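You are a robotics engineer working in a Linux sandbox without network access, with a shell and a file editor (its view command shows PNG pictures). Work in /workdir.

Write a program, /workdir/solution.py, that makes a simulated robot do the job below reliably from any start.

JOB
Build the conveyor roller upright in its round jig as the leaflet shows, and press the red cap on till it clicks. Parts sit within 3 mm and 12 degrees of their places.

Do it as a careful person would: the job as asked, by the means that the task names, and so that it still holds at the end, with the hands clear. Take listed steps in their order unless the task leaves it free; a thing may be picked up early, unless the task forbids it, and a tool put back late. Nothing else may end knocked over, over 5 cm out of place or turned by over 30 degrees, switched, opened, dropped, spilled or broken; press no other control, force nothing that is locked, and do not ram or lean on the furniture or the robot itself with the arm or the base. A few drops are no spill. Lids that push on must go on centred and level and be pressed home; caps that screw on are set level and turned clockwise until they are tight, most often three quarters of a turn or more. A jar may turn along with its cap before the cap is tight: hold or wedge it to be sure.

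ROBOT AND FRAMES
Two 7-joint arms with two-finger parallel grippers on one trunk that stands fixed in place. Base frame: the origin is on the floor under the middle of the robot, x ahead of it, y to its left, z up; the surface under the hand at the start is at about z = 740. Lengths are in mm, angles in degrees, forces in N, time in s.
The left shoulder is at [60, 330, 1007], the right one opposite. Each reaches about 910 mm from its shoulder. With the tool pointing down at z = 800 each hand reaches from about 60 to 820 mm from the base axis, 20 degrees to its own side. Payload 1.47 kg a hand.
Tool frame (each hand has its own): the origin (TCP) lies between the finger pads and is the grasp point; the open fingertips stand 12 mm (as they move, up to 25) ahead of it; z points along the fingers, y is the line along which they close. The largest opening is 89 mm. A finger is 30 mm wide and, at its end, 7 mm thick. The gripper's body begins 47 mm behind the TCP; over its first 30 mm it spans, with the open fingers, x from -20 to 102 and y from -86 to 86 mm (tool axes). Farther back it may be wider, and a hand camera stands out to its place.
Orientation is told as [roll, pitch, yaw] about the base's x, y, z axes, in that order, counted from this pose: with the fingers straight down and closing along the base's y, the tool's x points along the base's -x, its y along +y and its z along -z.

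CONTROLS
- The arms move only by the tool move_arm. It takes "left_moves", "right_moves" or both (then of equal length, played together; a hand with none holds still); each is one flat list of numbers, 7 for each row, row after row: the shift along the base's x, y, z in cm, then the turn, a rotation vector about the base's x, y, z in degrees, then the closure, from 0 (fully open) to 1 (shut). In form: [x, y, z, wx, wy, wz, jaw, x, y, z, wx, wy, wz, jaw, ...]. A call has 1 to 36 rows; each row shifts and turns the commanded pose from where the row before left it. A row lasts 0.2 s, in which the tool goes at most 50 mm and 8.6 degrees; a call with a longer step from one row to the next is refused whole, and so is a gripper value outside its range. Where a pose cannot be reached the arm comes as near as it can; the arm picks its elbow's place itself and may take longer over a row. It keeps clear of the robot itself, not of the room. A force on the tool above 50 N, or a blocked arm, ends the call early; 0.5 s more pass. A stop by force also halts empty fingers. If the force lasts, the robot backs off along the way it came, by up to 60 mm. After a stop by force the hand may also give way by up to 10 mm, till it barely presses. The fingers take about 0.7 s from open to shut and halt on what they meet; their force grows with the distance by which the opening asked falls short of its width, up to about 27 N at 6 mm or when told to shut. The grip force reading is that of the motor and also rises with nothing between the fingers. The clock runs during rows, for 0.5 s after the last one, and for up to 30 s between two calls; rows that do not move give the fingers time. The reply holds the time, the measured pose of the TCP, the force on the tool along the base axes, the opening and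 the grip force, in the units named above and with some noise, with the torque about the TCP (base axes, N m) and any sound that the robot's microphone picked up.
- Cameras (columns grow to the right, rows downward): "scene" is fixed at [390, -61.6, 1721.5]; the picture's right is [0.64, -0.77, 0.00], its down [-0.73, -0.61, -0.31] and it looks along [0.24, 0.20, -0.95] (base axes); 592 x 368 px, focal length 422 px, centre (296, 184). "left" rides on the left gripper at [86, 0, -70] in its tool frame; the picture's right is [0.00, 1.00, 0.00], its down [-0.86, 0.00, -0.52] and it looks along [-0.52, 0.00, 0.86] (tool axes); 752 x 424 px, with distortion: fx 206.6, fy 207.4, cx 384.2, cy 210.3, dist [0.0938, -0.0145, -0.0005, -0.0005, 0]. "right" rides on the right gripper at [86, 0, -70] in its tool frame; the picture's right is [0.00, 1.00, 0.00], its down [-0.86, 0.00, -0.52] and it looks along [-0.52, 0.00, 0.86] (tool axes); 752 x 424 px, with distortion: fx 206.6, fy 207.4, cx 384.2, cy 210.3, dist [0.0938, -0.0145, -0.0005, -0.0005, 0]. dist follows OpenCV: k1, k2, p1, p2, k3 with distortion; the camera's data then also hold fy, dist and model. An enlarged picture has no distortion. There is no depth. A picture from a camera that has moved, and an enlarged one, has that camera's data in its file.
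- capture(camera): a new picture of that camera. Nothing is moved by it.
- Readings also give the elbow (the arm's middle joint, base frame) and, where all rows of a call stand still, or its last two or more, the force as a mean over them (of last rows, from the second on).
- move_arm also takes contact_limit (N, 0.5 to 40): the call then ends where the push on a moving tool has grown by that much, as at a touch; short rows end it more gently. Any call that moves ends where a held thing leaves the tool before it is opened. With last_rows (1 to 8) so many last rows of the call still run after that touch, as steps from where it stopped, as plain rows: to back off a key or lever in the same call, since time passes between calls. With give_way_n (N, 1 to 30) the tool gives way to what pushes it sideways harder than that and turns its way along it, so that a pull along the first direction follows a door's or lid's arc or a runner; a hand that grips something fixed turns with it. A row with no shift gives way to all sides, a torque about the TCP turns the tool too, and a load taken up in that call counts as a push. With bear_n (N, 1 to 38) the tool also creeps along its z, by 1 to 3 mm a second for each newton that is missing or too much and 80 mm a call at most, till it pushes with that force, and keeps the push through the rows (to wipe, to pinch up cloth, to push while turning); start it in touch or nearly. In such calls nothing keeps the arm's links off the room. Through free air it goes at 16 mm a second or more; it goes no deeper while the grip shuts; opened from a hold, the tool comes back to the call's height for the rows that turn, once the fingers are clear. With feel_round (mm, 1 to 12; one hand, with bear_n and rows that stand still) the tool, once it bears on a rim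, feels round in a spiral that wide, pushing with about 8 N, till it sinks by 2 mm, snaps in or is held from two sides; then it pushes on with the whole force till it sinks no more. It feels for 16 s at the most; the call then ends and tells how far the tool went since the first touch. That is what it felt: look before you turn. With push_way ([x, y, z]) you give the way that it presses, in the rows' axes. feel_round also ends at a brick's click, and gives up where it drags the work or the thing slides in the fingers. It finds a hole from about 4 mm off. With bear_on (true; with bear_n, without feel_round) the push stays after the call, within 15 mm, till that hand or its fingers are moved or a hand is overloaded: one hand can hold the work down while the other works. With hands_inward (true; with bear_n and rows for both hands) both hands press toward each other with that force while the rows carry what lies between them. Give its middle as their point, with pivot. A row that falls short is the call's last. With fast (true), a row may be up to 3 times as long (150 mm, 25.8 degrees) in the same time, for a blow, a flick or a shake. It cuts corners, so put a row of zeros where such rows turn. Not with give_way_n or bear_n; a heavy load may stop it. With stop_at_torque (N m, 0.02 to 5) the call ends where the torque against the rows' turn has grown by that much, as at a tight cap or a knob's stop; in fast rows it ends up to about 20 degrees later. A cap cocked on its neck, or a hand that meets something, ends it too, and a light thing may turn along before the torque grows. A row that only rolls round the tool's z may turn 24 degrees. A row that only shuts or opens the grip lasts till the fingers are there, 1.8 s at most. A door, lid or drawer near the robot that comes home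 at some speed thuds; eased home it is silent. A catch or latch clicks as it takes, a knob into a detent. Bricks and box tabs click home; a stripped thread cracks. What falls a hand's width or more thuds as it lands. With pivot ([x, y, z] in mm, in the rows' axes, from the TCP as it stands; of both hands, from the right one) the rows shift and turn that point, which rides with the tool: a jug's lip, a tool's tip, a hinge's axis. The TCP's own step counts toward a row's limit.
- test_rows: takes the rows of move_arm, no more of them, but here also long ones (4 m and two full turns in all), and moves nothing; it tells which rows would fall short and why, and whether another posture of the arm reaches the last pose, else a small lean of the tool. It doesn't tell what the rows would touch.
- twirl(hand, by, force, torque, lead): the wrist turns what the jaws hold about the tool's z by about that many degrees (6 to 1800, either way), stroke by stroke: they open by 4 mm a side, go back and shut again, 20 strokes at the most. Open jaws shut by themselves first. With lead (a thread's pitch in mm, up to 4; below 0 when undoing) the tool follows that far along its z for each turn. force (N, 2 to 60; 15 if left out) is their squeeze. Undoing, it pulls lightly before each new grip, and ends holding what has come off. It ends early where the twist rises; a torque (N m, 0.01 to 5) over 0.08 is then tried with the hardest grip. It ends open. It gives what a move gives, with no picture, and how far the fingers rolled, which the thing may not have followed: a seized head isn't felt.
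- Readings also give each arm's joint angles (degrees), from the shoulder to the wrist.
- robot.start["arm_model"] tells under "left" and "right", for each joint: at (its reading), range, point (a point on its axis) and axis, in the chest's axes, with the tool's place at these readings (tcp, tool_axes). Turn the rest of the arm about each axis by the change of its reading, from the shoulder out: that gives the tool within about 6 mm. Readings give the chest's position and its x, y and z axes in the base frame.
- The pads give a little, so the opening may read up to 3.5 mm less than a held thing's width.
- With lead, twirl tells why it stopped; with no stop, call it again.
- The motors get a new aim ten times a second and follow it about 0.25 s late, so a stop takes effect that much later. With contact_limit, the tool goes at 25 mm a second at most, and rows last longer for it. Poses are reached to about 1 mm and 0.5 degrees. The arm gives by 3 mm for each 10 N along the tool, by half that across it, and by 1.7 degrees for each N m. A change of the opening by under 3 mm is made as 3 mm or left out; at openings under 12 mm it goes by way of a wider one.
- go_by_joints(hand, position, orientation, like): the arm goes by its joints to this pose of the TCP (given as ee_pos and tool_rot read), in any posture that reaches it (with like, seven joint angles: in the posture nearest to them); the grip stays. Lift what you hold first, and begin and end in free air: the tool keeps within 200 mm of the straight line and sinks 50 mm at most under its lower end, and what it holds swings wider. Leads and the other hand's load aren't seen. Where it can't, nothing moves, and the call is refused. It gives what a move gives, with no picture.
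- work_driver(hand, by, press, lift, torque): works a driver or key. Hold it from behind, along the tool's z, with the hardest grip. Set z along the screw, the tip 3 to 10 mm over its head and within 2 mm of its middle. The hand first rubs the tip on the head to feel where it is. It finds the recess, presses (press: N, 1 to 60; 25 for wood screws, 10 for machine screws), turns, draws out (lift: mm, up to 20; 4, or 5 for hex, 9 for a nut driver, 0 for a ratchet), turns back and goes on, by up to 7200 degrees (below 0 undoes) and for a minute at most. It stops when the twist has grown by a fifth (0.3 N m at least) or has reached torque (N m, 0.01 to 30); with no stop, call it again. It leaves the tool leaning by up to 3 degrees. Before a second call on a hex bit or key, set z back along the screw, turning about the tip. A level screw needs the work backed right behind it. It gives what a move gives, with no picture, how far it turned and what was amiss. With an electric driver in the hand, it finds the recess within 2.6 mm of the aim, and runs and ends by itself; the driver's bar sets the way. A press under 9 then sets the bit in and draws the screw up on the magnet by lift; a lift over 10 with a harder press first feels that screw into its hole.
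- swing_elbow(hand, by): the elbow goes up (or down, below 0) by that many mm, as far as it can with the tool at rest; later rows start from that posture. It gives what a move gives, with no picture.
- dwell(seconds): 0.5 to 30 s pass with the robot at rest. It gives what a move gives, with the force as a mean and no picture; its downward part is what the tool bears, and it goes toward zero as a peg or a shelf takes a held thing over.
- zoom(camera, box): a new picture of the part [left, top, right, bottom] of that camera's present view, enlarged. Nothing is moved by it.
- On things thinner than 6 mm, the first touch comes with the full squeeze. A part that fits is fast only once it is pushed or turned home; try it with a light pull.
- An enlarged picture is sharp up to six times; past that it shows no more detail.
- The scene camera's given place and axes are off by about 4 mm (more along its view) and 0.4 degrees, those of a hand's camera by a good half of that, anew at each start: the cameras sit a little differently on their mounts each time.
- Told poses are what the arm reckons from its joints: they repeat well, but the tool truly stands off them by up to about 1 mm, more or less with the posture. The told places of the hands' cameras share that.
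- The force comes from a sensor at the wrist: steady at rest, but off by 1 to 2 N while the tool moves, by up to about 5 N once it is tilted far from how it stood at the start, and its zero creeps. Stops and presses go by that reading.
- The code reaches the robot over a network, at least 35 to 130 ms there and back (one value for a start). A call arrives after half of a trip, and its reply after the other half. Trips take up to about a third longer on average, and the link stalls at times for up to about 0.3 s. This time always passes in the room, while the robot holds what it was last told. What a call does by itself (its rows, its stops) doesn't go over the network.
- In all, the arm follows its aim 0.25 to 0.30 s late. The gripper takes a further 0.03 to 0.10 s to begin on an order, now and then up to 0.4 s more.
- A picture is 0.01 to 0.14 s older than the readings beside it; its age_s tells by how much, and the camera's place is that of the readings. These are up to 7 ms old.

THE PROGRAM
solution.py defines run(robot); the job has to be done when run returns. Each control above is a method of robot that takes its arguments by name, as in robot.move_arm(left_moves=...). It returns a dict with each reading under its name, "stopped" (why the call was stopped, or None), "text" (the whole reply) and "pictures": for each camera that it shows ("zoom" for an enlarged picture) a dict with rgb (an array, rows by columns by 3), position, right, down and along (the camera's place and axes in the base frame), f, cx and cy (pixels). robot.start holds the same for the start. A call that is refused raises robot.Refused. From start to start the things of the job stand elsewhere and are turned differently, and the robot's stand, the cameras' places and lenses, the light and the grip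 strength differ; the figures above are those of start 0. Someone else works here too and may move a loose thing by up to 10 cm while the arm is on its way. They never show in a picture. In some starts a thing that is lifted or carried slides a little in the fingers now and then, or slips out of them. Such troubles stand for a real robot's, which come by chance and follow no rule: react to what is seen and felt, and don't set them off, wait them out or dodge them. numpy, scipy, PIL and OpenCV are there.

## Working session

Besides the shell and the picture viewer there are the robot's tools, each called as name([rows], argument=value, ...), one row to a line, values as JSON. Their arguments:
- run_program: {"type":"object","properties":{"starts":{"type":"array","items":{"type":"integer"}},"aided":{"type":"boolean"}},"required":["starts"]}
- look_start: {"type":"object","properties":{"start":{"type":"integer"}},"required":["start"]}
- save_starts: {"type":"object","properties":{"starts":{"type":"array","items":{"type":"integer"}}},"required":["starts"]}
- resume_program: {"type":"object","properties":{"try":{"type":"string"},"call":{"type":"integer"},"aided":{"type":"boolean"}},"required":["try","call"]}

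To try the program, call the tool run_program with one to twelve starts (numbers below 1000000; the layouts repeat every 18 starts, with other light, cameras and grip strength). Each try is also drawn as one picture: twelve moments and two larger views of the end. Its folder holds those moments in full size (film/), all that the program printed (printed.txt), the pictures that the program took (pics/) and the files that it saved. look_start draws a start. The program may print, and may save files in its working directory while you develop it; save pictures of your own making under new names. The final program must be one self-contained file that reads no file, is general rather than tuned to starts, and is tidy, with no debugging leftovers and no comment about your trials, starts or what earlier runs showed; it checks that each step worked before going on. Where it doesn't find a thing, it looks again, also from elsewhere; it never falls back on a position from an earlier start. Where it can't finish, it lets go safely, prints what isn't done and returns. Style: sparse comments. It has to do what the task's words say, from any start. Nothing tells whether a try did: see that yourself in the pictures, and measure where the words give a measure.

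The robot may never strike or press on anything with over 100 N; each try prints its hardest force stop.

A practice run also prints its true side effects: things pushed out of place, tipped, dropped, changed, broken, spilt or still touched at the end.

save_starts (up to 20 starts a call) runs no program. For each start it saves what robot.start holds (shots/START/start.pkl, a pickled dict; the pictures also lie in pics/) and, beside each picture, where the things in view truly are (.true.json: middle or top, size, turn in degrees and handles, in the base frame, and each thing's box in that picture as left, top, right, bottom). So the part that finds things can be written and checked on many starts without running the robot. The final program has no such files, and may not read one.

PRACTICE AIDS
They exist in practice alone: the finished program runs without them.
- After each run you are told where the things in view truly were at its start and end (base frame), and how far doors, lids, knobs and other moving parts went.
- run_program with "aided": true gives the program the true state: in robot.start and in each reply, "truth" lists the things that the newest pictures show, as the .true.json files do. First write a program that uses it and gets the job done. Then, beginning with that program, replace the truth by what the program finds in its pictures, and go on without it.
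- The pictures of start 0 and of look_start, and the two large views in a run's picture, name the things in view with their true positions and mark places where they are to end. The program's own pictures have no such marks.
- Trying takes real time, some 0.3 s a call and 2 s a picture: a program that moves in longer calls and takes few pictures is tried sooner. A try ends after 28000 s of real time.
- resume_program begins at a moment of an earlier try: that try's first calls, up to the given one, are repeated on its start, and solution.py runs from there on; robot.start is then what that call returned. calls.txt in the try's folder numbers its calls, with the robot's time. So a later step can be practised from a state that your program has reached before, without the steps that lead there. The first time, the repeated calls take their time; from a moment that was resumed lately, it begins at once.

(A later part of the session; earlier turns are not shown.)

```bash
cd /workdir && cat dev/p5_bench.py
```

```text
# ---------------------------------------------------------------- the bench

class Bench:
    """What is known of the board and the things on it."""

    def __init__(self):
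        self.top = 746.0
        self.low = self.high = None
        self.jig = self.tip = None
        self.posts = []
        self.loose = []
        self.mistaken = []
        self.built = []

    @property
    def middle(self):
        return np.r_[(self.low + self.high) / 2, self.top]

    @property
    def boss(self):
        return self.jig.at(JIG.height / 2)

    @property
    def seat(self):
        """The height at which the next part comes to rest."""
        return self.boss[2] + COLLAR + sum(part.height for part in self.built[1:])

    def set_top(self, z):
        for pose in [self.jig, self.tip] + [pose for _, pose in self.loose]:
            if pose:
                pose.middle = pose.middle + (z - self.top) * UP
        self.top = z

    def place_jig(self, jig):
        if self.tip:
            self.tip = Pose(self.tip.middle + jig.middle - self.jig.middle, self.tip.rot)
        self.jig = jig

    def off_board(self, points):
        return np.maximum(self.low - points[..., :2], points[..., :2] - self.high).max(-1)

    def floor(self, points):
        return self.top - BOARD_THICKNESS * (self.off_board(points) > 2.5)

    def on_shaft(self, z):
        foot = self.boss - BOTTOM_PIN / 2 * UP
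        return foot + (self.tip.middle - foot) * (z - foot[2]) / (self.tip.middle[2] - foot[2])

    def columns(self, without=None, built=None):
        """All obstacles as upright columns: x, y, radius and top."""
        built = self.built if built is None else built
        boss = self.boss
        columns = [[*boss[:2], 45, boss[2] - 23], [*boss[:2], 16, boss[2]]] + self.posts
        if built:
            columns.append([*boss[:2], 6, boss[2] + SHAFT.height - BOTTOM_PIN + 2])
            tops = boss[2] + COLLAR + np.cumsum([part.height for part in built[1:]])
            columns += [[*boss[:2], part.width / 2, top - 2 * part.six_sided] for part, top in zip(built[1:], tops)]
        for part, pose in self.loose:
            if pose is without:
                continue
            if part is SHAFT:
                columns += [[*pose.at(h)[:2], 9, pose.at(h)[2] + 9] for h in range(-80, 81, 10)]
            else:
                across, upright = length(pose.axis[:2]), abs(pose.axis[2])
                columns.append([*pose.middle[:2], np.hypot(part.width, across * part.height) / 2,
                                pose.middle[2] + (upright * part.height + across * part.width) / 2])
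        return np.array(columns)

    def find_board(self, views):
        points = []
        for view in views:
            labels, count = ndimage.label(ndimage.binary_opening(greenish(view), iterations=3))
            if count:
                pixels = np.argwhere(labels == 1 + np.bincount(labels.ravel())[1:].argmax())[::5, ::-1]
                points.append(view.onto(pixels.astype(float), self.top)[:, :2])
        if not points:
            raise Setback("the board is not in sight")
        self.low, self.high = np.percentile(np.concatenate(points), [0.05, 99.95], axis=0)
        if np.prod(self.high - self.low) < 1e5:
            raise Setback("too little of the board is in sight")

    def find_jig(self, views):
        found = []
        for view in views:
            for contrast, pixel in spots(view, JIG, self.top)[:4]:
                guess = Pose(view.onto(pixel, self.top + 15) + 5.5 * UP)
                pose = fit([view], JIG_BASE, guess, [5, 5, 0, 0, 0, 0], blurs=(3, 1.5, 0.7, 0.3))
                if pose.match > 0.28 and self.off_board(pose.middle) < 30:
                    found.append((pose.match + contrast, pose))
        return max(found, key=lambda f: f[0], default=(0, None))[1]

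    def find_standing_shaft(self, view):
        turned = [Pose(self.boss + (SHAFT.height / 2 - BOTTOM_PIN) * UP, turn(UP * angle)) for angle in range(0, 60, 15)]
        swings = [[*np.cross(np.radians(axis), 70 * UP), *axis] for axis in np.eye(3)[:2]]
        pose = best_fit([view], SHAFT.shape, turned, swings + [[0, 0, 1, 0, 0, 0], [0, 0, 0, 0, 0, 6]])
        found = pose.match > 0.28
        self.tip = Pose(pose.at(SHAFT.height / 2), turn(UP * azimuth_of(pose.rot[:, 0]))) if found else None
        return pose if found else None

    def find_on_shaft(self, view, part):
        shape = replace(part.shape, hexagons=())
        places = [Pose(self.on_shaft(z + part.height / 2), self.tip.rot) for z in np.arange(self.seat, self.tip.middle[2] + 2)]
        guesses = sorted(places, key=lambda pose: -match_of([view], shape, pose, 1.0))[:9:4] + places[:1]
        spread = [0.7, 0.7, 1.2, 1, 1, 6 if shape.teeth else 0]
        pose = best_of(*(fit_closely([view], shape, guess, spread) for guess in guesses))
        astray = length(pose.middle - self.on_shaft(pose.middle[2]))
        if pose.match < 0.55 * part.sure or astray > 5 or pose.at(-part.height / 2)[2] < self.seat - 4:
            return None
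        return pose if pose.match / part.sure + 2 * colour_share(view, part, pose) > 1.05 else None

    def stuck(self, part, pose):
        return part is not SHAFT and pose.at(-part.height / 2)[2] > self.seat + 7

    def at_rest(self, view, part, pose, within):
        """The pose, set level and onto the board or table if it is nearly so."""
        if part.reversible and pose.axis[2] < 0:
            pose = flipped(pose)
        if part is SHAFT or propped(part, pose):
            return pose
        standing = abs(pose.axis[2]) > 0.7
        z = self.floor(pose.middle) + (part.height if standing else part.width) / 2
        if abs(pose.middle[2] - z) > within:
            return pose
        level = turn_between(pose.axis, unit(pose.axis * ([0, 0, 1] if standing else [1, 1, 0]))) @ pose.rot
        guess = Pose(view.onto(view.project(pose.middle), z), level)
        return Pose(fit([view], part.shape, guess, [0.5, 0.5, 0, 0, 0, 0], blurs=(0.3, 0.1)).middle, level, pose.match)

    def stack_mask(self, view, with_base):
        """The pixels that show the jig, what stands in it, or the shaft's cradle."""
        mask = np.zeros(view.rgb.shape[:2], np.uint8)
        posts = len(self.posts)
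        columns = self.columns()[:2 + posts + len(self.built)]
        bottoms = [self.top, columns[0, 3]] + [self.top] * posts + [self.boss[2]] * len(self.built)
        for (x, y, radius, top), bottom in list(zip(columns, bottoms))[0 if with_base else 1:]:
            points = np.concatenate([ring(radius + 2, z, 24)[:, 0] for z in (bottom, top)]) + [x, y, 0]
            cv2.fillConvexPoly(mask, cv2.convexHull(view.project(points).clip(-9000, 9000).astype(np.int32)), 1)
        return mask > 0

    def candidates(self, view, part):
        """The pixels at which a loose part of this kind may be, each with its contrast."""
        hidden = None if part.colour in HUES else self.stack_mask(view, part.colour == "black")
        found = []
        for contrast, pixel in spots(view, part, self.top, hidden)[:30]:
            place = view.onto(pixel, self.top + 7)
            if part.colour in HUES or (place[0] > self.low[0] - 45 and view.shows(place[None])[0]):
                found.append((contrast * np.interp(self.off_board(place), [10, 35], [1, 0.4]), pixel))
        return sorted(found, key=lambda spot: -spot[0])[:12]

    def sightings(self, view, part):
        if part is SHAFT:
            return [(pose.match, pose) for pose in find_lying_shaft(view, self.top, 3) if pose.match > 0.15]
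        found = []
        for contrast, pixel in self.candidates(view, part):
            shape = replace(part.shape, hexagons=())
            pose = best_fit([view], shape, upright_guesses(view, part, pixel, self.top), [3, 3, 1, 3, 3, 0])
            if part.colour in HUES or pose.match + contrast > 0.55:
                found.append((pose.match + contrast, pose))
        return found

    def take_stock(self, views):
        """Lists the loose parts anew, the likeliest sightings of each kind."""
        wanted, first = ORDER[len(self.built):], not self.loose and not self.built
        self.loose = []
        for part in dict.fromkeys(wanted):
            sightings = [(merit * 0.5 ** self.doubts(part, pose), pose)
                         for view in views for merit, pose in self.sightings(view, part)]
            distinct = []
            for _, pose in sorted(sightings, key=lambda sighting: -sighting[0]):
                if all(length((pose.middle - other.middle)[:2]) > 30 for other in distinct):
                    distinct.append(pose)
            self.loose += [(part, pose) for pose in distinct[:wanted.count(part)]]
            if first:
                self.mistaken += [(part, pose.middle) for pose in distinct[wanted.count(part):]]

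    def doubts(self, part, pose):
        return (sum(kind is part and length((at - pose.middle)[:2]) < 20 for kind, at in self.mistaken)
                + (self.off_board(pose.middle) > 35))

    def count_in(self, part):
        self.built.append(part)
        alike = sorted((pose for kind, pose in self.loose if kind is part), key=lambda pose: -pose.match)
        for pose in alike[ORDER[len(self.built):].count(part):]:
            self.update(pose)

    def update(self, old, part=None, new=None):
        self.loose = [entry for entry in self.loose if entry[1] is not old] + ([(part, new)] if new else [])

    def free_places(self):
        """Places on the board with room round them, the roomiest and most central first."""
        places = np.array([[x, y, self.top] for x in np.arange(self.low[0] + 45, self.high[0] - 40, 25)
                           for y in np.arange(self.low[1] + 60, self.high[1] - 55, 25)])
        columns = self.columns()
        room = (np.linalg.norm(places[:, None, :2] - columns[:, :2], axis=2) - columns[:, 2]).min(1)
        merit = np.minimum(room, 75) - 0.08 * np.linalg.norm(places - self.middle + [50, 0, 0], axis=1)
        return [places[k] for k in np.argsort(-merit) if room[k] > 38]


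# ---------------------------------------------------------------- planning

@lru_cache
def hand_points(opening):
    """The hand as balls in the tool frame: x, y, z and radius."""
    half, tip = opening / 2, tip_reach(opening)
    boxes = [([-21, 0, -100], [29, 51, -46]), ([-38, 0, -150], [38, 51, -100]), ([-56, 0, -120], [-33, 25, -80]),
             ([-15, half, tip - 40], [15, half + 7, tip]), ([-10, half + 7, tip - 56], [10, half + 16, tip - 9]),
             ([-15, half, -75], [15, half * 0.75 + 50, tip - 50])]
    points = [np.stack(np.meshgrid(*[np.linspace(a, b, 2 + int((b - a) / 8)) for a, b in zip(low, high)]), -1)
              for low, high in boxes]
    camera = [(75, -76), (95, -64), (110, -87), (90, -99)]
    points += [line([a[0], y, a[1]], [b[0], y, b[1]], 6)[:, 0] for a, b in zip(camera, camera[1:] + camera[:1])
               for y in (0, 6, 13)]
    points = np.concatenate([p.reshape(-1, 3) for p in points])
    points = np.concatenate([points, points * [1, -1, 1]])
    return np.r_[np.c_[points, np.zeros(len(points))], [[0, 0, z, 50] for z in range(-180, -241, -20)]]


def clearance(points, radii, columns):
    low = points[:, 2] - radii < columns[:, 3].max() + 15
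    points, radii = points[low, None], radii[low, None]
    aside = np.hypot(points[..., 0] - columns[:, 0], points[..., 1] - columns[:, 1]) - columns[:, 2] - 2
    return (np.maximum(aside, points[..., 2] - columns[:, 3]) - radii).min(initial=15)


def park_pose(arm):
    return np.array([350.0, 290.0 * arm.kinematics.outward, 1100.0]), leaning(0, 40)


def upright_hold(held, azimuth):
    """Tool axes, turned to the azimuth, with which the held part stands upright."""
    rot = leaning(azimuth)
    return turn_between(rot @ held.axis, UP) @ rot


def propped(part, pose):
    """Whether a part neither stands nor lies flat, so that it is best set down before it is used."""
    return part is not SHAFT and abs(wrap(tilt_of(pose.axis), 90)) > 6


def right_way_up(part, held):
    """A held pose, with that end of a reversible part called its top which the hand can turn upward."""
    return flipped(held) if part.reversible and not -45 < upright_lean(held.axis) <= 135 else held


@dataclass
class Reach:
    arm: Arm
    pos: np.ndarray
    rot: np.ndarray
    opening: float
    cost: float
    entry: np.ndarray = None    # where the hand comes down from with a part
    onward: "Reach" = None      # where it takes the part that it grips here
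    joints: np.ndarray = None

    def holding(self, part, pose):
        """The pose that a part has in the tool frame once the pads have squared it up."""
        held = pose.inside(self.pos, self.rot)
        square = unit(held.axis * ([0, 1, 0] if abs(held.axis[1]) > 0.7 else [1, 0, 1]))
        return right_way_up(part, Pose(held.middle * [1, 0, 1], turn_between(held.axis, square) @ held.rot, 1.0))


class Planner:
    def __init__(self, bench):
        self.bench = bench

    def balls(self, arm, pos, rot, opening):
        hand = hand_points(round(opening))
        back, wrist = arm.kinematics.wrist(pos, rot)
        onward = unit(arm.kinematics.shoulder - wrist) + 0.1 * UP
        forearm = np.r_[np.linspace(back, wrist, 4), wrist + np.arange(20, 161, 20)[:, None] * onward]
        return np.r_[pos + hand[:, :3] @ rot.T, forearm], np.r_[hand[:, 3], np.full(len(forearm), 50)]

    def floor_gap(self, arm, pos, rot, opening):
        points, radii = self.balls(arm, pos, rot, opening)
        return (points[:, 2] - radii - self.bench.floor(points)).min()

    def gap(self, arm, pos, rot, opening, columns):
        return clearance(*self.balls(arm, pos, rot, opening), columns)

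    def strain(self, arm, pos, rot):
        """How awkward a pose is for the arm; infinite if it is out of reach."""
        body = arm.kinematics
        back, wrist = body.wrist(pos, rot)
        stretch, out = length(wrist - body.shoulder), body.outward * (wrist - body.shoulder)[1]
        idle = park_pose(arm)[0] * [1, -1, 1]
        if not 130 < stretch < 638 or out > 50 or length((back - idle)[:2]) < 150:
            return np.inf
        twist = body.outward * wrap(azimuth_of(np.cross(UP, rot[:, 1])) - azimuth_of(back - body.shoulder))
        # With the hand in line with the forearm, straight moves swing the elbow aside.
        cost = np.interp(twist, [-135, -38, -25, 22, 36, 135], [115, 14, 32, 32, 0, 100], left=np.inf, right=np.inf)
        return cost + max(stretch - 590, 0) + 0.15 * max(-out - 330, 0) + max(out, 0)

    def over(self, arm, pos, rot, hang=0.0):
        """Where the hand can come in and leave above pos. `hang` is how far a held thing reaches below the TCP."""
        clear = max(self.bench.columns()[:, 3].max() + 52, self.bench.top + 150) if self.bench.jig else pos[2]
        high = np.r_[pos[:2], max(pos[2], clear + max(hang, 28))]
        wrist = arm.kinematics.wrist(high, rot)[1] - arm.kinematics.shoulder
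        excess = length(wrist[:2]) - np.sqrt(max(625 ** 2 - wrist[2] ** 2, 0))
        return high - max(excess, 0) * unit(wrist * [1, 1, 0])

    def leads_to(self, way, joints, *first):
        """Whether the arm can take a part to a way by straight moves, and leave again."""
        places = (way.entry, way.pos, self.over(way.arm, way.pos, way.rot))
        return way.arm.kinematics.follow(joints, *first, *((pos, way.rot) for pos in places), margin=10) is not None

    def confirmed(self, options, carrying=False):
        """The cheapest option that the arm's joints allow; if it can be, one that a part is carried straight to or from."""
        fallback = None
        for reach in sorted((o for o in options if o.cost < np.inf), key=lambda o: o.cost)[:30]:
            if fallback and reach.cost > fallback.cost + 45:
                break
            arm, hover = reach.arm, (reach.pos + HOVER * UP, reach.rot)
            for joints in arm.kinematics.postures(reach.pos, reach.rot):
                if arm.kinematics.follow(joints, (self.over(arm, reach.pos, reach.rot), reach.rot)) is not None:
                    found = replace(reach, joints=joints)
                    if self.leads_to(reach, arm.joints) if carrying else (
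                            not reach.onward or self.leads_to(reach.onward, joints, hover)):
                        return found
                    fallback = fallback or found
        return fallback

    def passable(self, part, held, waypoints, way):
        """Whether straight moves through the waypoints are free for hand and part, and lead on to the way."""
        arm, columns = way.arm, self.bench.columns()
        pos, rot = arm.aim, arm.aim_rot
        for next_pos, next_rot in waypoints:
            shift, spin = next_pos - pos, turn_of(next_rot @ rot.T)
            count = 1 + int(max(length(shift) / 20, length(spin) / 8))
            for _ in range(count):
                pos, rot = pos + shift / count, turn(spin / count) @ rot
                rims = part.rims(held.carried(pos, rot))
                points, radii = self.balls(arm, pos, rot, part.span(held))
                points, radii = np.r_[points, rims], np.r_[radii, np.zeros(len(rims))]
                if clearance(points, radii, columns) < 6 or (points[:, 2] - radii).min() < self.bench.top + 10:
                    return False
        return self.leads_to(way, arm.joints, *waypoints)

    def reach(self, arm, pos, rot, width, columns, cost=0.0):
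        """A pose that the hand comes down to from above, opened round a width, with what it costs."""
        cost += self.strain(arm, pos, rot)
        if cost < np.inf:
            way = np.linspace(pos + HOVER * UP, self.over(arm, pos, rot), 4)
            for play in (12, 7):
                gap = min(self.gap(arm, at, rot, width + play, columns) for at in (pos, *way[1:3]))
                if gap > 1:
                    return Reach(arm, pos, rot, width + play, cost + 5 * max(10 - gap, 0) + 5 * (12 - play), pos + 35 * UP)
        return Reach(arm, pos, rot, width, np.inf)

    def grip(self, arm, middle, depth, span, azimuth, lean, columns, cost):
        """A grip whose lowest pad corners reach `depth` below a part's middle, or as far as the floor lets them."""
        rot, side, angle = leaning(azimuth, lean), np.sign(lean), np.radians(abs(lean))
        behind = depth * np.tan(angle)
        ahead = min(depth / np.tan(angle), 30 / np.cos(angle) - behind)
        corner = middle - depth * UP - side * (ahead - behind) / 2 * heading(azimuth)
        pos = corner - rot @ (finger_corner(span - 1.5) * [side, 1, 1])
        if self.strain(arm, pos, rot) < np.inf:
            lift = max(0, *(SKIM - self.floor_gap(arm, pos, rot, span + play) for play in (-1.5, 12)))
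            if lift < min(depth + 1.5, 7.5):
                return self.reach(arm, pos + lift * UP, rot, span, columns, cost + 8 * lift)
        return Reach(arm, pos, rot, span, np.inf)

    def grips(self, arms, part, pose, handy=True, built=None, offsets=(0,)):
        """Grips on a loose part. The handy ones hold it the way that it can go into the stack."""
        middle, azimuth = pose.middle, azimuth_of(pose.axis)
        if abs(pose.axis[2]) > 0.7:
            depth = part.height / 2 - SKIM
            leans = (LEAN,) if handy else (LEAN, 25, 62, 5, -20)
            ways = [(part.width, a, lean, 0, 300 * abs(pose.axis @ heading(a + 90)) + abs(lean - LEAN))
                    for a in range(-130, 131, 10) for lean in leans]
        else:
            depth = np.clip(middle[2] - self.bench.floor(middle) - SKIM, 4, 14)
            turns = (0, 180) if part.reversible or not handy else (0,)
            leans = (-22, -12, -4) if handy else (-20, 5, 25, LEAN)
            ways = [(part.width, azimuth + t, lean, 0, 1.5 * abs(lean + 25)) for t in turns for lean in leans]
            if part is not SHAFT and handy:
                flush = [(part.width, azimuth + t, -4, 16 - part.height / 2, 35) for t in turns]
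                ways = flush if part is CAP else ways + flush
            elif part is not SHAFT:
                ways += [(part.height, azimuth + t, lean, 0, 80) for t in (90, -90) for lean in leans]
        columns = self.bench.columns(pose, built)
        grips = [self.grip(arm, middle + (shift + offset) * heading(a), depth, span, a, lean, columns, cost)
                 for arm in arms for span, a, lean, shift, cost in ways for offset in offsets
                 if not offset or abs(lean) < 30]
        return sorted((grip for grip in grips if grip.cost < np.inf), key=lambda grip: grip.cost)

    def ways_on(self, arm, part, held):
        """Poses at which the hand can let go of the part at its place in the stack."""
        bench = self.bench
        if part is not ORDER[len(bench.built)] or abs(held.axis[1]) > 0.1 or not 38 < upright_lean(held.axis) < 95:
            return
        columns, azimuths = bench.columns(), np.arange(-130, 131, 10.0)
        if part is SHAFT:
            seated, travel, drops = bench.boss + (SHAFT.height / 2 - BOTTOM_PIN) * UP, BOTTOM_PIN, (0,)
        else:
            seated = np.r_[bench.boss[:2], bench.seat + part.height / 2]
            travel = bench.tip.middle[2] - bench.seat
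            drops = np.arange(0, np.clip(travel - 7 - TOP_PIN * part.six_sided, 1, 40), 1.5)
            if part.six_sided:
                first = azimuth_of(bench.tip.rot[:, 0]) - azimuth_of(upright_hold(held, 0) @ held.rot[:, 0])
                azimuths = wrap(first + np.arange(0, 360, 60))
        for azimuth in azimuths:
            rot = upright_hold(held, azimuth)
            pos = seated - rot @ held.middle
            cost = max(self.strain(arm, pos + rise * UP, rot) for rise in (0, travel + 15))
            for drop in drops if cost < np.inf else ():
                if self.gap(arm, pos + drop * UP, rot, part.width + 3, columns) > 0.8:
                    yield Reach(arm, pos + drop * UP, rot, part.width + 14, cost + drop, pos + (travel + 10) * UP)
                    break

    def straight_plan(self, arms, part, pose):
        """A grip from which the same hand can put the part in its place."""
        if propped(part, pose):
            return None
        options = []
        for arm in arms:
            for grip in self.grips([arm], part, pose)[:8]:
                ways = sorted(self.ways_on(arm, part, grip.holding(part, pose)), key=lambda way: way.cost)
                options += [replace(grip, cost=grip.cost + way.cost, onward=way) for way in ways[:3]]
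        return self.confirmed(options)

    def plan(self, arms, part, pose):
        grip = self.straight_plan(arms, part, pose)
        for offsets in ((0,), (-9, 9), (-25, 25), (-40, 40), (-52, 52))[:5 if part is SHAFT else 2]:
            grip = grip or self.confirmed(self.grips(arms, part, pose, handy=False, offsets=offsets))
        return grip

    def lookout(self, arms, point):
        """A pose from which a hand's camera sees a point from above."""
        options = []
        for arm in arms:
            azimuth = azimuth_of(point - arm.kinematics.shoulder)
            for back in (0, 70, 140, 210, 280):
                pos, rot = point + 200 * UP - back * heading(azimuth), leaning(azimuth)
                options.append(Reach(arm, pos, rot, FULL_OPENING, self.strain(arm, pos, rot) + back / 3))
        return self.confirmed(options)

    def serves_stack(self, arm):
        """Whether the arm can work at the top of the stack from a wide enough range of sides."""
        top = self.bench.boss + 160 * UP
        return sum(self.strain(arm, top - rot @ finger_corner(30), rot) < np.inf
                   for rot in map(leaning, range(-130, 131, 10))) > 6

    def way_down(self, arm, arms, part, held):
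        """A pose at which the hand can leave the part on a free place, so that a handy grip is then to be had."""
        takers = [other for other in arms if self.serves_stack(other)] or arms
        upright = upright_lean(held.axis)
        holds = [(leaning(0, np.clip(lean, -32, 60)), False) for lean in wrap(upright + np.array([90, -90]))
                 if -55 < lean < 75]
        if abs(held.axis[1]) > 0.7:
            holds = [(leaning(0, 25), False)]
        elif part is not SHAFT and -30 < upright < 72:
            holds.insert(0, (upright_hold(held, 0), True))
        for allowed in (50, 110, 200):
            for hold, standing in holds:
                for place in self.bench.free_places()[:60]:
                    way = self.way_down_at(place, arm, takers, part, held, hold, standing, allowed + 60 * (not standing))
                    if way:
                        return way
        for place in self.bench.free_places():
            rot = leaning(azimuth_of(place - arm.kinematics.shoulder), 20)
            rims = part.rims(held.carried(np.zeros(3), rot))
            pos = place - rot @ held.middle * [1, 1, 0] + max(-rims[:, 2].min(), 30) * UP
            way = self.confirmed([self.reach(arm, pos, rot, part.span(held), self.bench.columns())])
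            if way:
                return way
        raise Setback(f"there is no free place for the {part.name}")

    def way_down_at(self, place, arm, takers, part, held, hold, standing, allowed):
        bench, columns = self.bench, self.bench.columns()

        def handy(pose):
            grips = self.grips(takers, part, pose, built=bench.built if part is SHAFT else ORDER)
            return grips and grips[0].cost < allowed

        rest = place + (part.height if standing else part.width) / 2 * UP
        if standing and not handy(Pose(rest)):
            return None
        options = []
        for azimuth in range(-130, 131, 10):
            rot = turn(UP * azimuth) @ hold
            pos = rest - rot @ held.middle
            rims = part.rims(held.carried(pos, rot))
            if self.strain(arm, pos, rot) > allowed + 25 or bench.off_board(rims).max() > -10:
                continue
            if clearance(rims, np.zeros(len(rims)), columns) < 12:
                continue
            lift = max(0, SKIM - self.floor_gap(arm, pos, rot, part.span(held)), place[2] - rims[:, 2].min())
            if lift < 12 and (standing or handy(Pose(rest, lying(azimuth_of(rot @ held.axis))))):
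                options.append(self.reach(arm, pos + lift * UP, rot, part.span(held), columns))
        return self.confirmed([option for option in options if option.cost < allowed + 25], carrying=True)
```

```bash
cd /workdir && cat dev/p6_job.py
```

```text
# ---------------------------------------------------------------- the job

class Job:
    def __init__(self, robot):
        self.robot = robot
        self.arms = [Arm(robot, side) for side in ("left", "right")]
        self.bench = Bench()
        self.planner = Planner(self.bench)
        self.load = self.overview = None
        self.surveys = 0

    # ---- getting about

    def hang(self, rot):
        """How far the held part reaches below the TCP."""
        if not self.load:
            return 0.0
        _, part, held = self.load
        return -part.rims(held.carried(np.zeros(3), rot))[:, 2].min()

    def rise(self, arm):
        high = self.planner.over(arm, arm.aim, arm.aim_rot, self.hang(arm.aim_rot))
        if high[2] > arm.aim[2] + 1:
            straight = HOVER
            if self.bench.tip and length((arm.aim - self.bench.boss)[:2]) < 35:
                straight = max(HOVER, self.bench.tip.middle[2] + 45 - arm.aim[2])
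            arm.go(arm.aim + min(straight, high[2] - arm.aim[2]) * UP, step=15)
            arm.go(high, step=30)

    def park(self, arm):
        if not arm.parked:
            self.rise(arm)
            arm.travel(*park_pose(arm))
            arm.parked = True

    def come_over(self, arm, pos, rot, joints=None):
        """Brings a hand high above a pose, at which the arm is to have the joints given."""
        for other in self.arms:
            if other is not arm:
                self.park(other)
        self.rise(arm)
        arm.travel(self.planner.over(arm, pos, rot, self.hang(rot)), rot, joints)

    def carry(self, pos, way):
        """Takes the held part to a place near a way, by a short and low path if there is one."""
        (arm, part, held), rot = self.load, way.rot
        climb = max(pos[2] - arm.aim[2], 0) * UP
        paths = [[], [(arm.aim + climb / 2, arm.aim_rot)], [(arm.aim + climb, arm.aim_rot)],
                 [(arm.aim + climb + 45 * UP, arm.aim_rot), (pos + 45 * UP, rot)]]
        for waypoints in paths:
            if self.planner.passable(part, held, waypoints + [(pos, rot)], way):
                for waypoint in waypoints:
                    arm.go(*waypoint, step=25)
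                break
        else:
            self.come_over(arm, pos, rot, way.joints)
        arm.go(pos, rot, step=25, rest=2)

    def feel_down(self, arm, by, step, force=4):
        """Lowers the hand. Returns False if it met something."""
        return arm.shift(-by * UP, step=step, contact_limit=force)

    # ---- looking

    def look_from(self, arm, eye, rot, point, zoom):
        self.come_over(arm, eye - rot @ CAMERA_PLACE, rot)
        arm.go(opening=FULL_OPENING, rest=2)
        return arm.look(point, zoom)

    def get_ready(self):
        for arm in self.arms:
            self.park(arm)
            arm.go(opening=FULL_OPENING, rest=1)
        self.bench.find_board([arm.look(np.array([600.0, 0.0, self.bench.top]), 1.1) for arm in self.arms])
        for arm in self.arms:
            self.calibrate(arm)
        self.survey()

    def calibrate(self, arm):
        """Finds where the hand's camera truly sits, by the fingers' outline against the board."""
        found = []
        for ahead, aside in ((-20, 170), (20, 90), (-10, 230), (30, 30)):
            arm.mount = np.zeros(3)
            rot = leaning(0)
            eye = self.bench.middle + [ahead, aside * arm.kinematics.outward, 340]
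            view = self.look_from(arm, eye, rot, eye - rot @ (CAMERA_PLACE - [0, 0, 5]), 2.6)
            (pos, rot, opening), view.hand = view.hand, None
            guesses = [Pose(pos + deeper * view.axes[2] + lower * view.axes[1], rot)
                       for deeper in (-7, 0, 7) for lower in (-5, 0, 5)]
            pads = best_fit([view], Pads(opening), guesses, [2, 2, 2, 0, 0, 0], blurs=(1, 0.5, 0.2), trust=0.001)
            found.append(pads.inside(pos, rot))
            if pads.match > 0.68:
                break
        if best_of(*found).match < 0.45:
            raise Setback(f"the {arm.side} camera does not see its fingers well")
        arm.mount = -best_of(*found).middle

    def survey(self):
        """Looks over the whole board, each time from somewhere else."""
        bench = self.bench
        ahead, aside, height = ((-110, 170, 450), (-40, 110, 420), (-130, 250, 470), (-70, 210, 380))[self.surveys % 4]
        self.surveys += 1
        views = []
        for arm in self.arms:
            side = arm.kinematics.outward
            eye = bench.middle + [ahead, aside * side, height]
            views.append(self.look_from(arm, eye, leaning(0, 23), bench.middle + [-15, 170 * side, 0], height / 250))
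        jig = bench.find_jig(views) or bench.jig
        if jig is None:
            raise Setback("the jig is not in sight")
        if bench.jig is None:
            self.gauge_jig(jig)
        elif length((jig.middle - bench.jig.middle)[:2]) > 8:
            known = bench.jig
            bench.place_jig(jig)
            try:
                self.measure_jig(self.look_at_stack())
            except Setback:
                bench.place_jig(known)
        bench.find_board(views)
        bench.take_stock(views)

    def look_at_stack(self, aside=0):
        bench = self.bench
        back, height = (30, 230) if bench.tip is None else (180, 335)
        options = []
        for arm in self.arms:
            azimuth = azimuth_of(bench.boss - arm.kinematics.shoulder) + aside * arm.kinematics.outward
            eye, rot = bench.boss - back * heading(azimuth) + height * UP, leaning(azimuth)
            options.append((self.planner.strain(arm, eye - rot @ CAMERA_PLACE, rot) + 40 * arm.parked, eye, rot, arm))
        _, eye, rot, arm = min(options, key=lambda option: option[0])
        return self.look_from(arm, eye, rot, bench.boss + (-10 if bench.tip is None else 70) * UP, 3.6)

    def gauge_jig(self, rough):
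        """Measures the jig from right above, and by its size in the picture the height of the board."""
        bench = self.bench
        bench.jig = rough
        try:
            view = self.look_at_stack()
        finally:
            bench.jig = None
        guesses = [Pose(view.onto(view.project(rough.middle), rough.middle[2] + rise)) for rise in range(-16, 17, 8)]
        jig = best_fit([view], JIG.shape, guesses, [5, 5, 3, 0, 0, 0], blurs=(2.5, 1.2, 0.6, 0.3))
        jig = fit_closely([view], JIG.shape, jig, [1, 1, 4, 0, 0, 0])
        if jig.match < 0.55:
            raise Setback("the jig is not seen well")
        bench.jig, bench.top = jig, jig.middle[2] - JIG.height / 2

    def measure_jig(self, view):
        bench = self.bench
        shape = JIG_BASE if bench.tip else JIG.shape
        jig = best_of(*(fit_closely([view], shape, bench.jig, [aside, aside, 0, 0, 0, 0]) for aside in (3, 0.8)))
        if jig.match < 0.3:
            raise Setback("the jig is not where it was")
        if not bench.tip or length(jig.middle - bench.jig.middle) > 2:
            bench.place_jig(jig)

    def measure_tip(self, view, free, spread, needed):
        """Measures where the shaft's tip is and how its flats are turned. Returns whether it was seen well."""
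        bench = self.bench
        shape = shaft_top(free)
        guess = Pose(np.r_[bench.tip.middle[:2], bench.boss[2] + SHAFT.height - BOTTOM_PIN], bench.tip.rot)
        tip = fit_closely([view], replace(shape, hexagons=(), prism=()), guess, [spread, spread, 0, 0, 0, 0])
        if shape.hexagons:
            turned = [Pose(tip.middle, tip.rot @ turn(UP * angle)) for angle in range(-30, 30, 3)]
            tip = max(turned, key=lambda pose: match_of([view], shape, pose, 0.2))
            tip = fit([view], shape, tip, [0.2, 0.2, 0.3, 0, 0, 2], blurs=(0.2, 0.1))
        if tip.match > needed:
            bench.tip = tip
        return tip.match > needed

    def inspect(self, part):
        """The part's pose if it is in the jig or on the shaft."""
        for aside in (0, 25 if self.surveys % 2 else -25):
            view = self.look_at_stack(aside)
            self.measure_jig(view)
            pose = self.bench.find_standing_shaft(view) if part is SHAFT else self.bench.find_on_shaft(view, part)
            if pose:
                return pose
        return None

    def locate(self, arm, part, expected):
        """Finds the part from high above, near where it was seen last."""
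        bench = self.bench
        arm.go(opening=FULL_OPENING, rest=2)
        self.overview = view = arm.look(expected.middle, 2.6 if part is SHAFT else 3)
        if part is SHAFT:
            pose = right_way_round([view], [fit_lying_shaft([view], way) for way in (expected, flipped(expected))])
            pose = best_of(pose, *find_lying_shaft(view, bench.top, 2))
            pose = pose if pose.match > 0.2 else None
        else:
            pixels = [pixel for _, pixel in bench.candidates(view, part)]
            pixels.sort(key=lambda pixel: length(pixel - view.project(expected.middle)))
            pose = recognise(view, part, pixels[:4], bench.top)
            if pose and (pose.match < part.sure or tilt_of(pose.axis) > 6):
                view = arm.look(pose.middle, 6 if part.width < 30 else 4.5)
                pose = recognise(view, part, [view.project(pose.middle)], bench.top)
        if pose is None:
            bench.mistaken.append((part, expected.middle))
            raise Setback(f"the {part.name} is not where it was seen")
        pose = bench.at_rest(view, part, pose, 6)
        bench.update(expected, part, pose)
        return pose

    def refine(self, arm, part, pose):
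        """The part's pose from close above."""
        view = arm.look(pose.middle, 2.4 if part is SHAFT else 4)
        if part is SHAFT:
            pose = triangulate_shaft(self.overview, view, pose, self.bench.floor(pose.middle))
        else:
            pose = fit_part([view], part, pose, 1.5, 3)
        if pose.match < 0.65 * part.sure:
            raise Setback(f"the {part.name} is no longer under the hand")
        return self.bench.at_rest(view, part, pose, 3.5)

    def holds(self):
        arm, part, held = self.load
        return abs(arm.width - part.span(held) + 0.7) < 3

    def look_in_hand(self):
        """Measures how the part sits between the fingers. Returns the picture."""
        arm, part, held = self.load
        if not self.holds():
            raise Setback(f"the {part.name} is not between the fingers")
        point, zoom = (held.at(35), 1.3) if part is SHAFT else (held.middle, 4 if part.width > 30 else 6)
        view = arm.look(arm.pos + arm.rot @ point, zoom)
        expected = held.carried(*view.hand[:2])
        pose = fit_held(view, part, expected)
        if not part.reversible:
            poses = pose, fit_held(view, part, replace(flipped(expected), match=0.0))
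            pose = right_way_round([view], poses) if part is SHAFT else best_of(*poses)
        if pose.match < 0.55 * part.sure:
            raise Setback(f"the {part.name} sits badly between the fingers")
        self.load = arm, part, right_way_up(part, pose.inside(*view.hand[:2]))
        return view

    # ---- picking up and putting down

    def approach(self, part, pose):
        """Brings a hand over a loose part. Returns its pose and a grip, if there is one."""
        planner = self.planner
        first = part is not SHAFT and planner.plan(self.arms, part, pose) or planner.lookout(self.arms, pose.middle)
        if first is None:
            self.bench.mistaken.append((part, pose.middle))
            raise Setback(f"the {part.name} is out of reach")
        self.come_over(first.arm, first.pos, first.rot, first.joints)
        pose = self.locate(first.arm, part, pose)
        grip = planner.plan(self.arms, part, pose)
        if grip and (grip.arm is not first.arm or length(grip.joints - first.joints) > 4):
            self.come_over(grip.arm, grip.pos, grip.rot, grip.joints)
        return pose, grip

    def pick(self, part, expected, grip, lift=HOVER):
        """Takes the part from under the hand. Returns the pose that it had."""
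        bench, arm = self.bench, grip.arm
        arm.go(opening=FULL_OPENING)
        arm.go(grip.pos + HOVER * UP, grip.rot, step=30, rest=2)
        pose = self.refine(arm, part, expected)
        span = part.span(grip.holding(part, expected))
        if abs(pose.axis[2]) < 0.7:
            spin = turn(UP * wrap(azimuth_of(pose.axis) - azimuth_of(expected.axis), 180))
            grip.pos, grip.rot = expected.middle + spin @ (grip.pos - expected.middle), spin @ grip.rot
        grip.pos = grip.pos + pose.middle - expected.middle
        grip.pos = grip.pos + max(0, SKIM - self.planner.floor_gap(arm, grip.pos, grip.rot, span - 1.5)) * UP
        if part is SHAFT and not bench.posts and pose.middle[2] > bench.top + 14:
            bench.posts = [[*(pose.at(h) + aside * np.cross(UP, pose.axis))[:2], 6, pose.middle[2] + 1]
                           for h in (-37.5, 32.5) for aside in (-7, 0, 7)]
        arm.go(opening=grip.opening)
        arm.settle(grip.pos + HOVER * UP, grip.rot, 0.8)
        self.reach_down(grip, part, span)
        held = replace(grip, pos=arm.pos, rot=arm.rot).holding(part, pose)
        bench.update(expected)
        self.load = arm, part, held
        arm.move(opening=0, rest=2)
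        if not self.holds():
            raise Setback(f"the fingers missed the {part.name}")
        arm.go(arm.aim + lift * UP, step=12, rest=2)
        return pose

    def reach_down(self, grip, part, span):
        """Lowers the open fingers round the part, as far as the surface under it lets them."""
        arm, bench = grip.arm, self.bench
        gap, gap_shut = (self.planner.floor_gap(arm, grip.pos, grip.rot, w) for w in (grip.opening, span - 1.5))
        beyond = gap + 3 if gap_shut < 4 else 0
        if not (self.feel_down(arm, HOVER - 6, 4) and self.feel_down(arm, 6 + beyond, 1, 3)):
            touched = arm.pos[2] - (grip.pos[2] - gap)
            if touched > gap + 3:
                raise Setback(f"the fingers met something beside the {part.name}")
            if beyond and abs(touched) < 3 and bench.off_board(grip.pos) < -25:
                bench.set_top(bench.top + touched / 2)
            arm.go(arm.aim + (gap - gap_shut + 1) * UP)
        arm.go(rest=2)

    def let_go(self, opening):
        arm, self.load = self.load[0], None
        arm.go(opening=opening, rest=1)

    def put_aside(self):
        arm, part, held = self.load
        way = self.planner.way_down(arm, self.arms, part, held)
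        self.carry(way.entry, way)
        if self.feel_down(arm, 25, 3):
            self.feel_down(arm, 12, 1)
        self.let_go(way.opening)
        pose = held.carried(arm.pos, arm.rot)
        standing = abs(pose.axis[2]) > 0.7
        pose.middle[2] = self.bench.top + (part.height if standing else part.width) / 2
        pose.rot = pose.rot if standing else lying(azimuth_of(pose.axis))
        self.bench.update(None, part, pose)
        self.rise(arm)
        return pose

    def make_room(self, part, pose):
        """Moves the nearest loose neighbour of a part that no hand can get at."""
        for kind, other in sorted(self.bench.loose, key=lambda entry: length(entry[1].middle - pose.middle))[1:]:
            if length(other.middle - pose.middle) < 130 and self.planner.plan(self.arms, kind, other):
                return self.shift_aside(kind, other)
        raise Setback(f"no hand can get at the {part.name}")

    def shift_aside(self, part, pose):
        pose, grip = self.approach(part, pose)
        if grip is None:
            raise Setback(f"no hand can get at the {part.name}")
        self.pick(part, pose, grip)
        self.put_aside()

    def fetch(self, part):
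        """Ends with the part held so that it can go into the stack, after setting it down elsewhere if need be."""
        poses = [pose for kind, pose in self.bench.loose if kind is part]
        if not poses:
            raise Setback(f"the {part.name} is not in sight")
        pose = min(poses, key=lambda p: length(p.middle - self.bench.boss) + 400 * self.bench.doubts(part, p))
        for _ in range(4):
            pose, grip = self.approach(part, pose)
            if grip is None:
                self.make_room(part, pose)
                continue
            way = None if propped(part, self.pick(part, pose, grip)) else self.way_on()
            if way:
                return way
            pose = self.put_aside()
        raise Setback(f"the {part.name} cannot be held the right way")

    def take_off(self, part, pose):
        """Lifts a part that is stuck on the shaft off it."""
        grip = self.planner.confirmed(self.planner.grips(self.arms, part, pose))
        if grip is None:
            raise Setback(f"no hand can get at the {part.name} on the shaft")
        self.come_over(grip.arm, grip.pos, grip.rot, grip.joints)
        self.pick(part, pose, grip, self.bench.tip.middle[2] + 10 - pose.at(-part.height / 2)[2])
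        way = self.way_on()
        if way is None:
            raise Setback(f"the {part.name} is held the wrong way")
        return way

    def way_on(self):
        arm, part, held = self.load
        if next(self.planner.ways_on(arm, part, held), None) is None:
            return None
        self.look_in_hand()
        return self.planner.confirmed(self.planner.ways_on(*self.load), carrying=True)

    def clear_the_way(self):
        """Moves the parts that the stack would later bar the way to."""
        for part, pose in list(self.bench.loose):
            if part is not SHAFT and length((pose.middle - self.bench.boss)[:2]) < 200:
                grips = self.planner.grips(self.arms, part, pose, built=ORDER)
                if not grips or grips[0].cost > 130:
                    self.shift_aside(part, pose)

    # ---- building

    def stand_shaft(self, way):
        bench, arm = self.bench, way.arm
        ahead = unit(way.rot[:, 2] * [1, 1, 0])
        inward = np.cross(UP, ahead) * np.sign(np.cross(UP, ahead) @ (arm.kinematics.shoulder - way.pos) + 1e-6)
        self.carry(way.pos + (BOTTOM_PIN + 25) * UP - 35 * ahead + 100 * inward, way)
        self.measure_jig(arm.look(bench.boss, 4))
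        self.look_in_hand()
        searches = [np.zeros(3)] + [1.8 * side * way for way in (ahead, inward) for side in (-1, 1)]
        for offset in searches + [3.4 * turn(UP * angle) @ ahead for angle in range(0, 360, 60)]:
            held = self.load[2]
            if not 38 < upright_lean(held.axis) < 100:
                break
            rot = turn_between(way.rot @ held.axis, UP) @ way.rot
            aim = bench.boss - rot @ held.at(-SHAFT.height / 2)
            arm.settle(aim + 20 * UP, rot, 1.0)
            arm.settle(aim + self.sight_hole() + offset + 12 * UP, rot, 0.4)
            if self.feel_down(arm, 12 + BOTTOM_PIN + 6, 1.4):
                arm.go(arm.aim + 45 * UP, step=10)
                raise Setback("the shaft missed the jig")
            arm.ease_in()
            self.look_in_hand()
            off = self.foot() - bench.boss
            if abs(off[2] + BOTTOM_PIN) < 6 and length(off[:2]) < 7:
                bench.tip = Pose(bench.boss + (SHAFT.height - BOTTOM_PIN) * UP)
                self.let_go(way.opening + 10)
                arm.go(arm.aim - 45 * ahead, step=15)
                return
            arm.go(arm.aim + (10 - off[2]) * UP, step=10, rest=2)
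        raise Setback("the shaft does not go into the jig")

    def sight_hole(self):
        """How much farther than reckoned the jig's hole is from the held shaft's foot, by a picture of both."""
        (arm, _, held), jig = self.load, self.bench.jig
        view = arm.look(self.bench.boss + 10 * UP, 6)
        shaft = held.carried(*view.hand[:2])
        boss = fit_closely([view], JIG_BOSS, jig, [1.5, 1.5, 0, 0, 0, 0])
        foot = fit_closely([view], SHAFT_FOOT, shaft, [1, 1, 0, 0, 0, 0])
        return (boss.middle - jig.middle - foot.middle + shaft.middle) * (min(boss.match, foot.match) > 0.25)

    def foot(self):
        """The middle of the held part's lower end."""
        arm, part, held = self.load
        return held.carried(arm.pos, arm.rot).at(-part.height / 2)

    def line_up(self, rot, nudge=0.0):
        """Brings the held part's bore right over the shaft's tip. Returns the tool axes."""
        arm, part, held = self.load
        tip = self.bench.tip
        rot = turn_between(rot @ held.axis, UP) @ rot
        if part.six_sided:
            rot = turn(UP * wrap(azimuth_of(tip.rot[:, 0]) - azimuth_of(rot @ held.rot[:, 0]), 60)) @ rot
        arm.settle(tip.middle + nudge + 6 * UP - rot @ held.at(-part.height / 2), rot, 0.4)
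        return rot

    def thread(self, way):
        bench = self.bench
        arm, part, held = self.load
        ahead = unit(way.rot[:, 2] * [1, 1, 0])
        lowest = (way.pos + way.rot @ held.middle)[2] - part.height / 2
        sight = way.rot @ (held.at(part.height / 2) - CAMERA_PLACE) + part.width / 2 * ahead
        slant = max(sight @ ahead / -sight[2], 0)
        back = part.width / 2 + max(16, (part.height + 40) * slant)
        self.carry(way.pos + (bench.tip.middle[2] + 10 - lowest) * UP - back * ahead, way)
        for nudge in (0, -1.5, 1.5):
            self.look_in_hand()
            if not 30 < upright_lean(self.load[2].axis) < 97:
                raise Setback(f"the {part.name} has swivelled between the fingers")
            if not self.measure_tip(arm.look(bench.tip.at(-15), 6), bench.tip.middle[2] - bench.seat, 1.5, 0.2):
                raise Setback("the shaft's tip is not where it was")
            rot = self.line_up(way.rot, nudge * slant * ahead)
            if part.six_sided and abs(upright_lean(self.load[2].axis) - LEAN) < 4:
                self.measure_tip(self.look_in_hand(), bench.tip.middle[2] - bench.seat, 0.6, 0.45)
                self.line_up(rot)
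            if self.slide_down(lowest):
                self.let_go(way.opening)
                arm.go(arm.aim + 1.5 * UP - (part.width / 2 + 32) * ahead, step=15)
                return
            arm.go(arm.aim + (bench.tip.middle[2] + 10 - self.foot()[2]) * UP, step=6)
            arm.go(arm.aim - back * ahead, rest=2)
        raise Setback(f"the {part.name} does not go down the shaft")

    def slide_down(self, lowest):
        """Lowers the held part along the shaft. Returns whether it got far enough to be let go."""
        (arm, part, _), bench = self.load, self.bench
        tip = bench.tip.middle[2]
        end = lowest - (2 if lowest < bench.seat + 1 else 0)
        enough = tip - (TOP_PIN + 5 if part.six_sided else 3 if part is CAP else 9)
        for twist in (15, -30, 45, 0) if part.six_sided else (0,):
            for z, step in ((tip - TOP_PIN - 5, 1.4), (lowest + 4, 4), (end, 1)):
                z, foot = max(z, end), self.foot()[2]
                if z < foot - 0.3:
                    free = arm.move(arm.aim + bench.on_shaft(z) - bench.on_shaft(foot), step=step, contact_limit=5)
                    if not free and (self.foot()[2] < lowest + 8 or not self.holds() or arm.press_down(5, 3) < 2):
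                        break
            if not self.holds():
                raise Setback(f"the {part.name} left the fingers")
            if self.foot()[2] < max(enough, lowest + 3):
                return True
            if not twist or self.foot()[2] > tip - 15:
                break
            axis, third = bench.on_shaft(arm.aim[2]), turn(UP * twist / 3)
            arm.go(arm.aim + 4 * UP)
            for _ in range(3):
                arm.go(axis + third @ (arm.aim - axis), third @ arm.aim_rot)
        return False

    def press_cap(self, cap):
        """Presses on the cap with the shut fingers, harder and harder, till it clicks."""
        bench, planner = self.bench, self.planner
        top = bench.on_shaft(cap.at(CAP.height / 2)[2])
        options = []
        for arm in self.arms:
            for lean in (12, 20, 30, 40, 50):
                for azimuth in range(-90, 91, 15):
                    rot = leaning(azimuth, lean)
                    pos = top - rot @ finger_corner(0)
                    options.append(Reach(arm, pos, rot, 0, planner.strain(arm, pos, rot) + 2 * lean + 30 * arm.parked))
        way = planner.confirmed(options)
        if way is None:
            raise Setback("no hand can get at the cap's top")
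        arm = way.arm
        self.come_over(arm, way.pos, way.rot, way.joints)
        arm.go(opening=0, rest=1)
        arm.settle(way.pos + 8 * UP)
        self.feel_down(arm, 16, 1, 3)
        for force in (14, 26, 38):
            arm.press_down(force, 11)
            if self.clicked():
                break
        arm.shift(25 * UP, step=5)
        if not self.clicked():
            raise Setback("the cap has not clicked")

    def clicked(self):
        return any(arm.clicked for arm in self.arms)

    def add(self, part, again):
        bench = self.bench
        pose = self.inspect(part) if again else None
        if pose is None or bench.stuck(part, pose):
            way = self.take_off(part, pose) if pose else self.fetch(part)
            for arm in self.arms:
                arm.clicked = False
            self.stand_shaft(way) if part is SHAFT else self.thread(way)
            pose = self.inspect(part)
        if pose is None or bench.stuck(part, pose):
            raise Setback(f"the {part.name} is not in its place")
        if part is CAP:
            self.press_cap(pose)
            if self.inspect(part) is None:
                raise Setback("the cap came off")
        bench.count_in(part)

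    def free_hands(self):
        if self.load:
            arm, part, _ = self.load
            if self.holds():
                self.put_aside()
            else:
                self.let_go(max(part.width, arm.width) + 14)
        for arm in self.arms:
            if not arm.parked:
                self.rise(arm)

    def persist(self, step, tries):
        """Tries a step till it works. After a setback the hands are freed and the bench is looked over."""
        for attempt in range(tries):
            try:
                if attempt:
                    self.free_hands()
                    if self.bench.jig:
                        self.survey()
                return step(attempt > 0)
            except Exception as trouble:
                print(f"Setback: {trouble}.")
        raise GiveUp

    def build(self):
        self.persist(lambda again: self.get_ready(), 3)
        try:
            self.persist(lambda again: self.clear_the_way(), 3)
        except GiveUp:
            self.persist(lambda again: self.free_hands(), 3)
        for part in ORDER:
            self.persist(lambda again: self.add(part, again), 10)

    def withdraw(self):
        for step in (self.free_hands, *(lambda arm=arm: self.park(arm) for arm in self.arms)):
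            try:
                step()
            except Exception as trouble:
                print(f"Setback: {trouble}.")


def run(robot):
    job = Job(robot)
    try:
        job.build()
    except GiveUp:
        print("Not done: " + ", ".join(part.name for part in ORDER[len(job.bench.built):]) + ".")
    job.withdraw()
```

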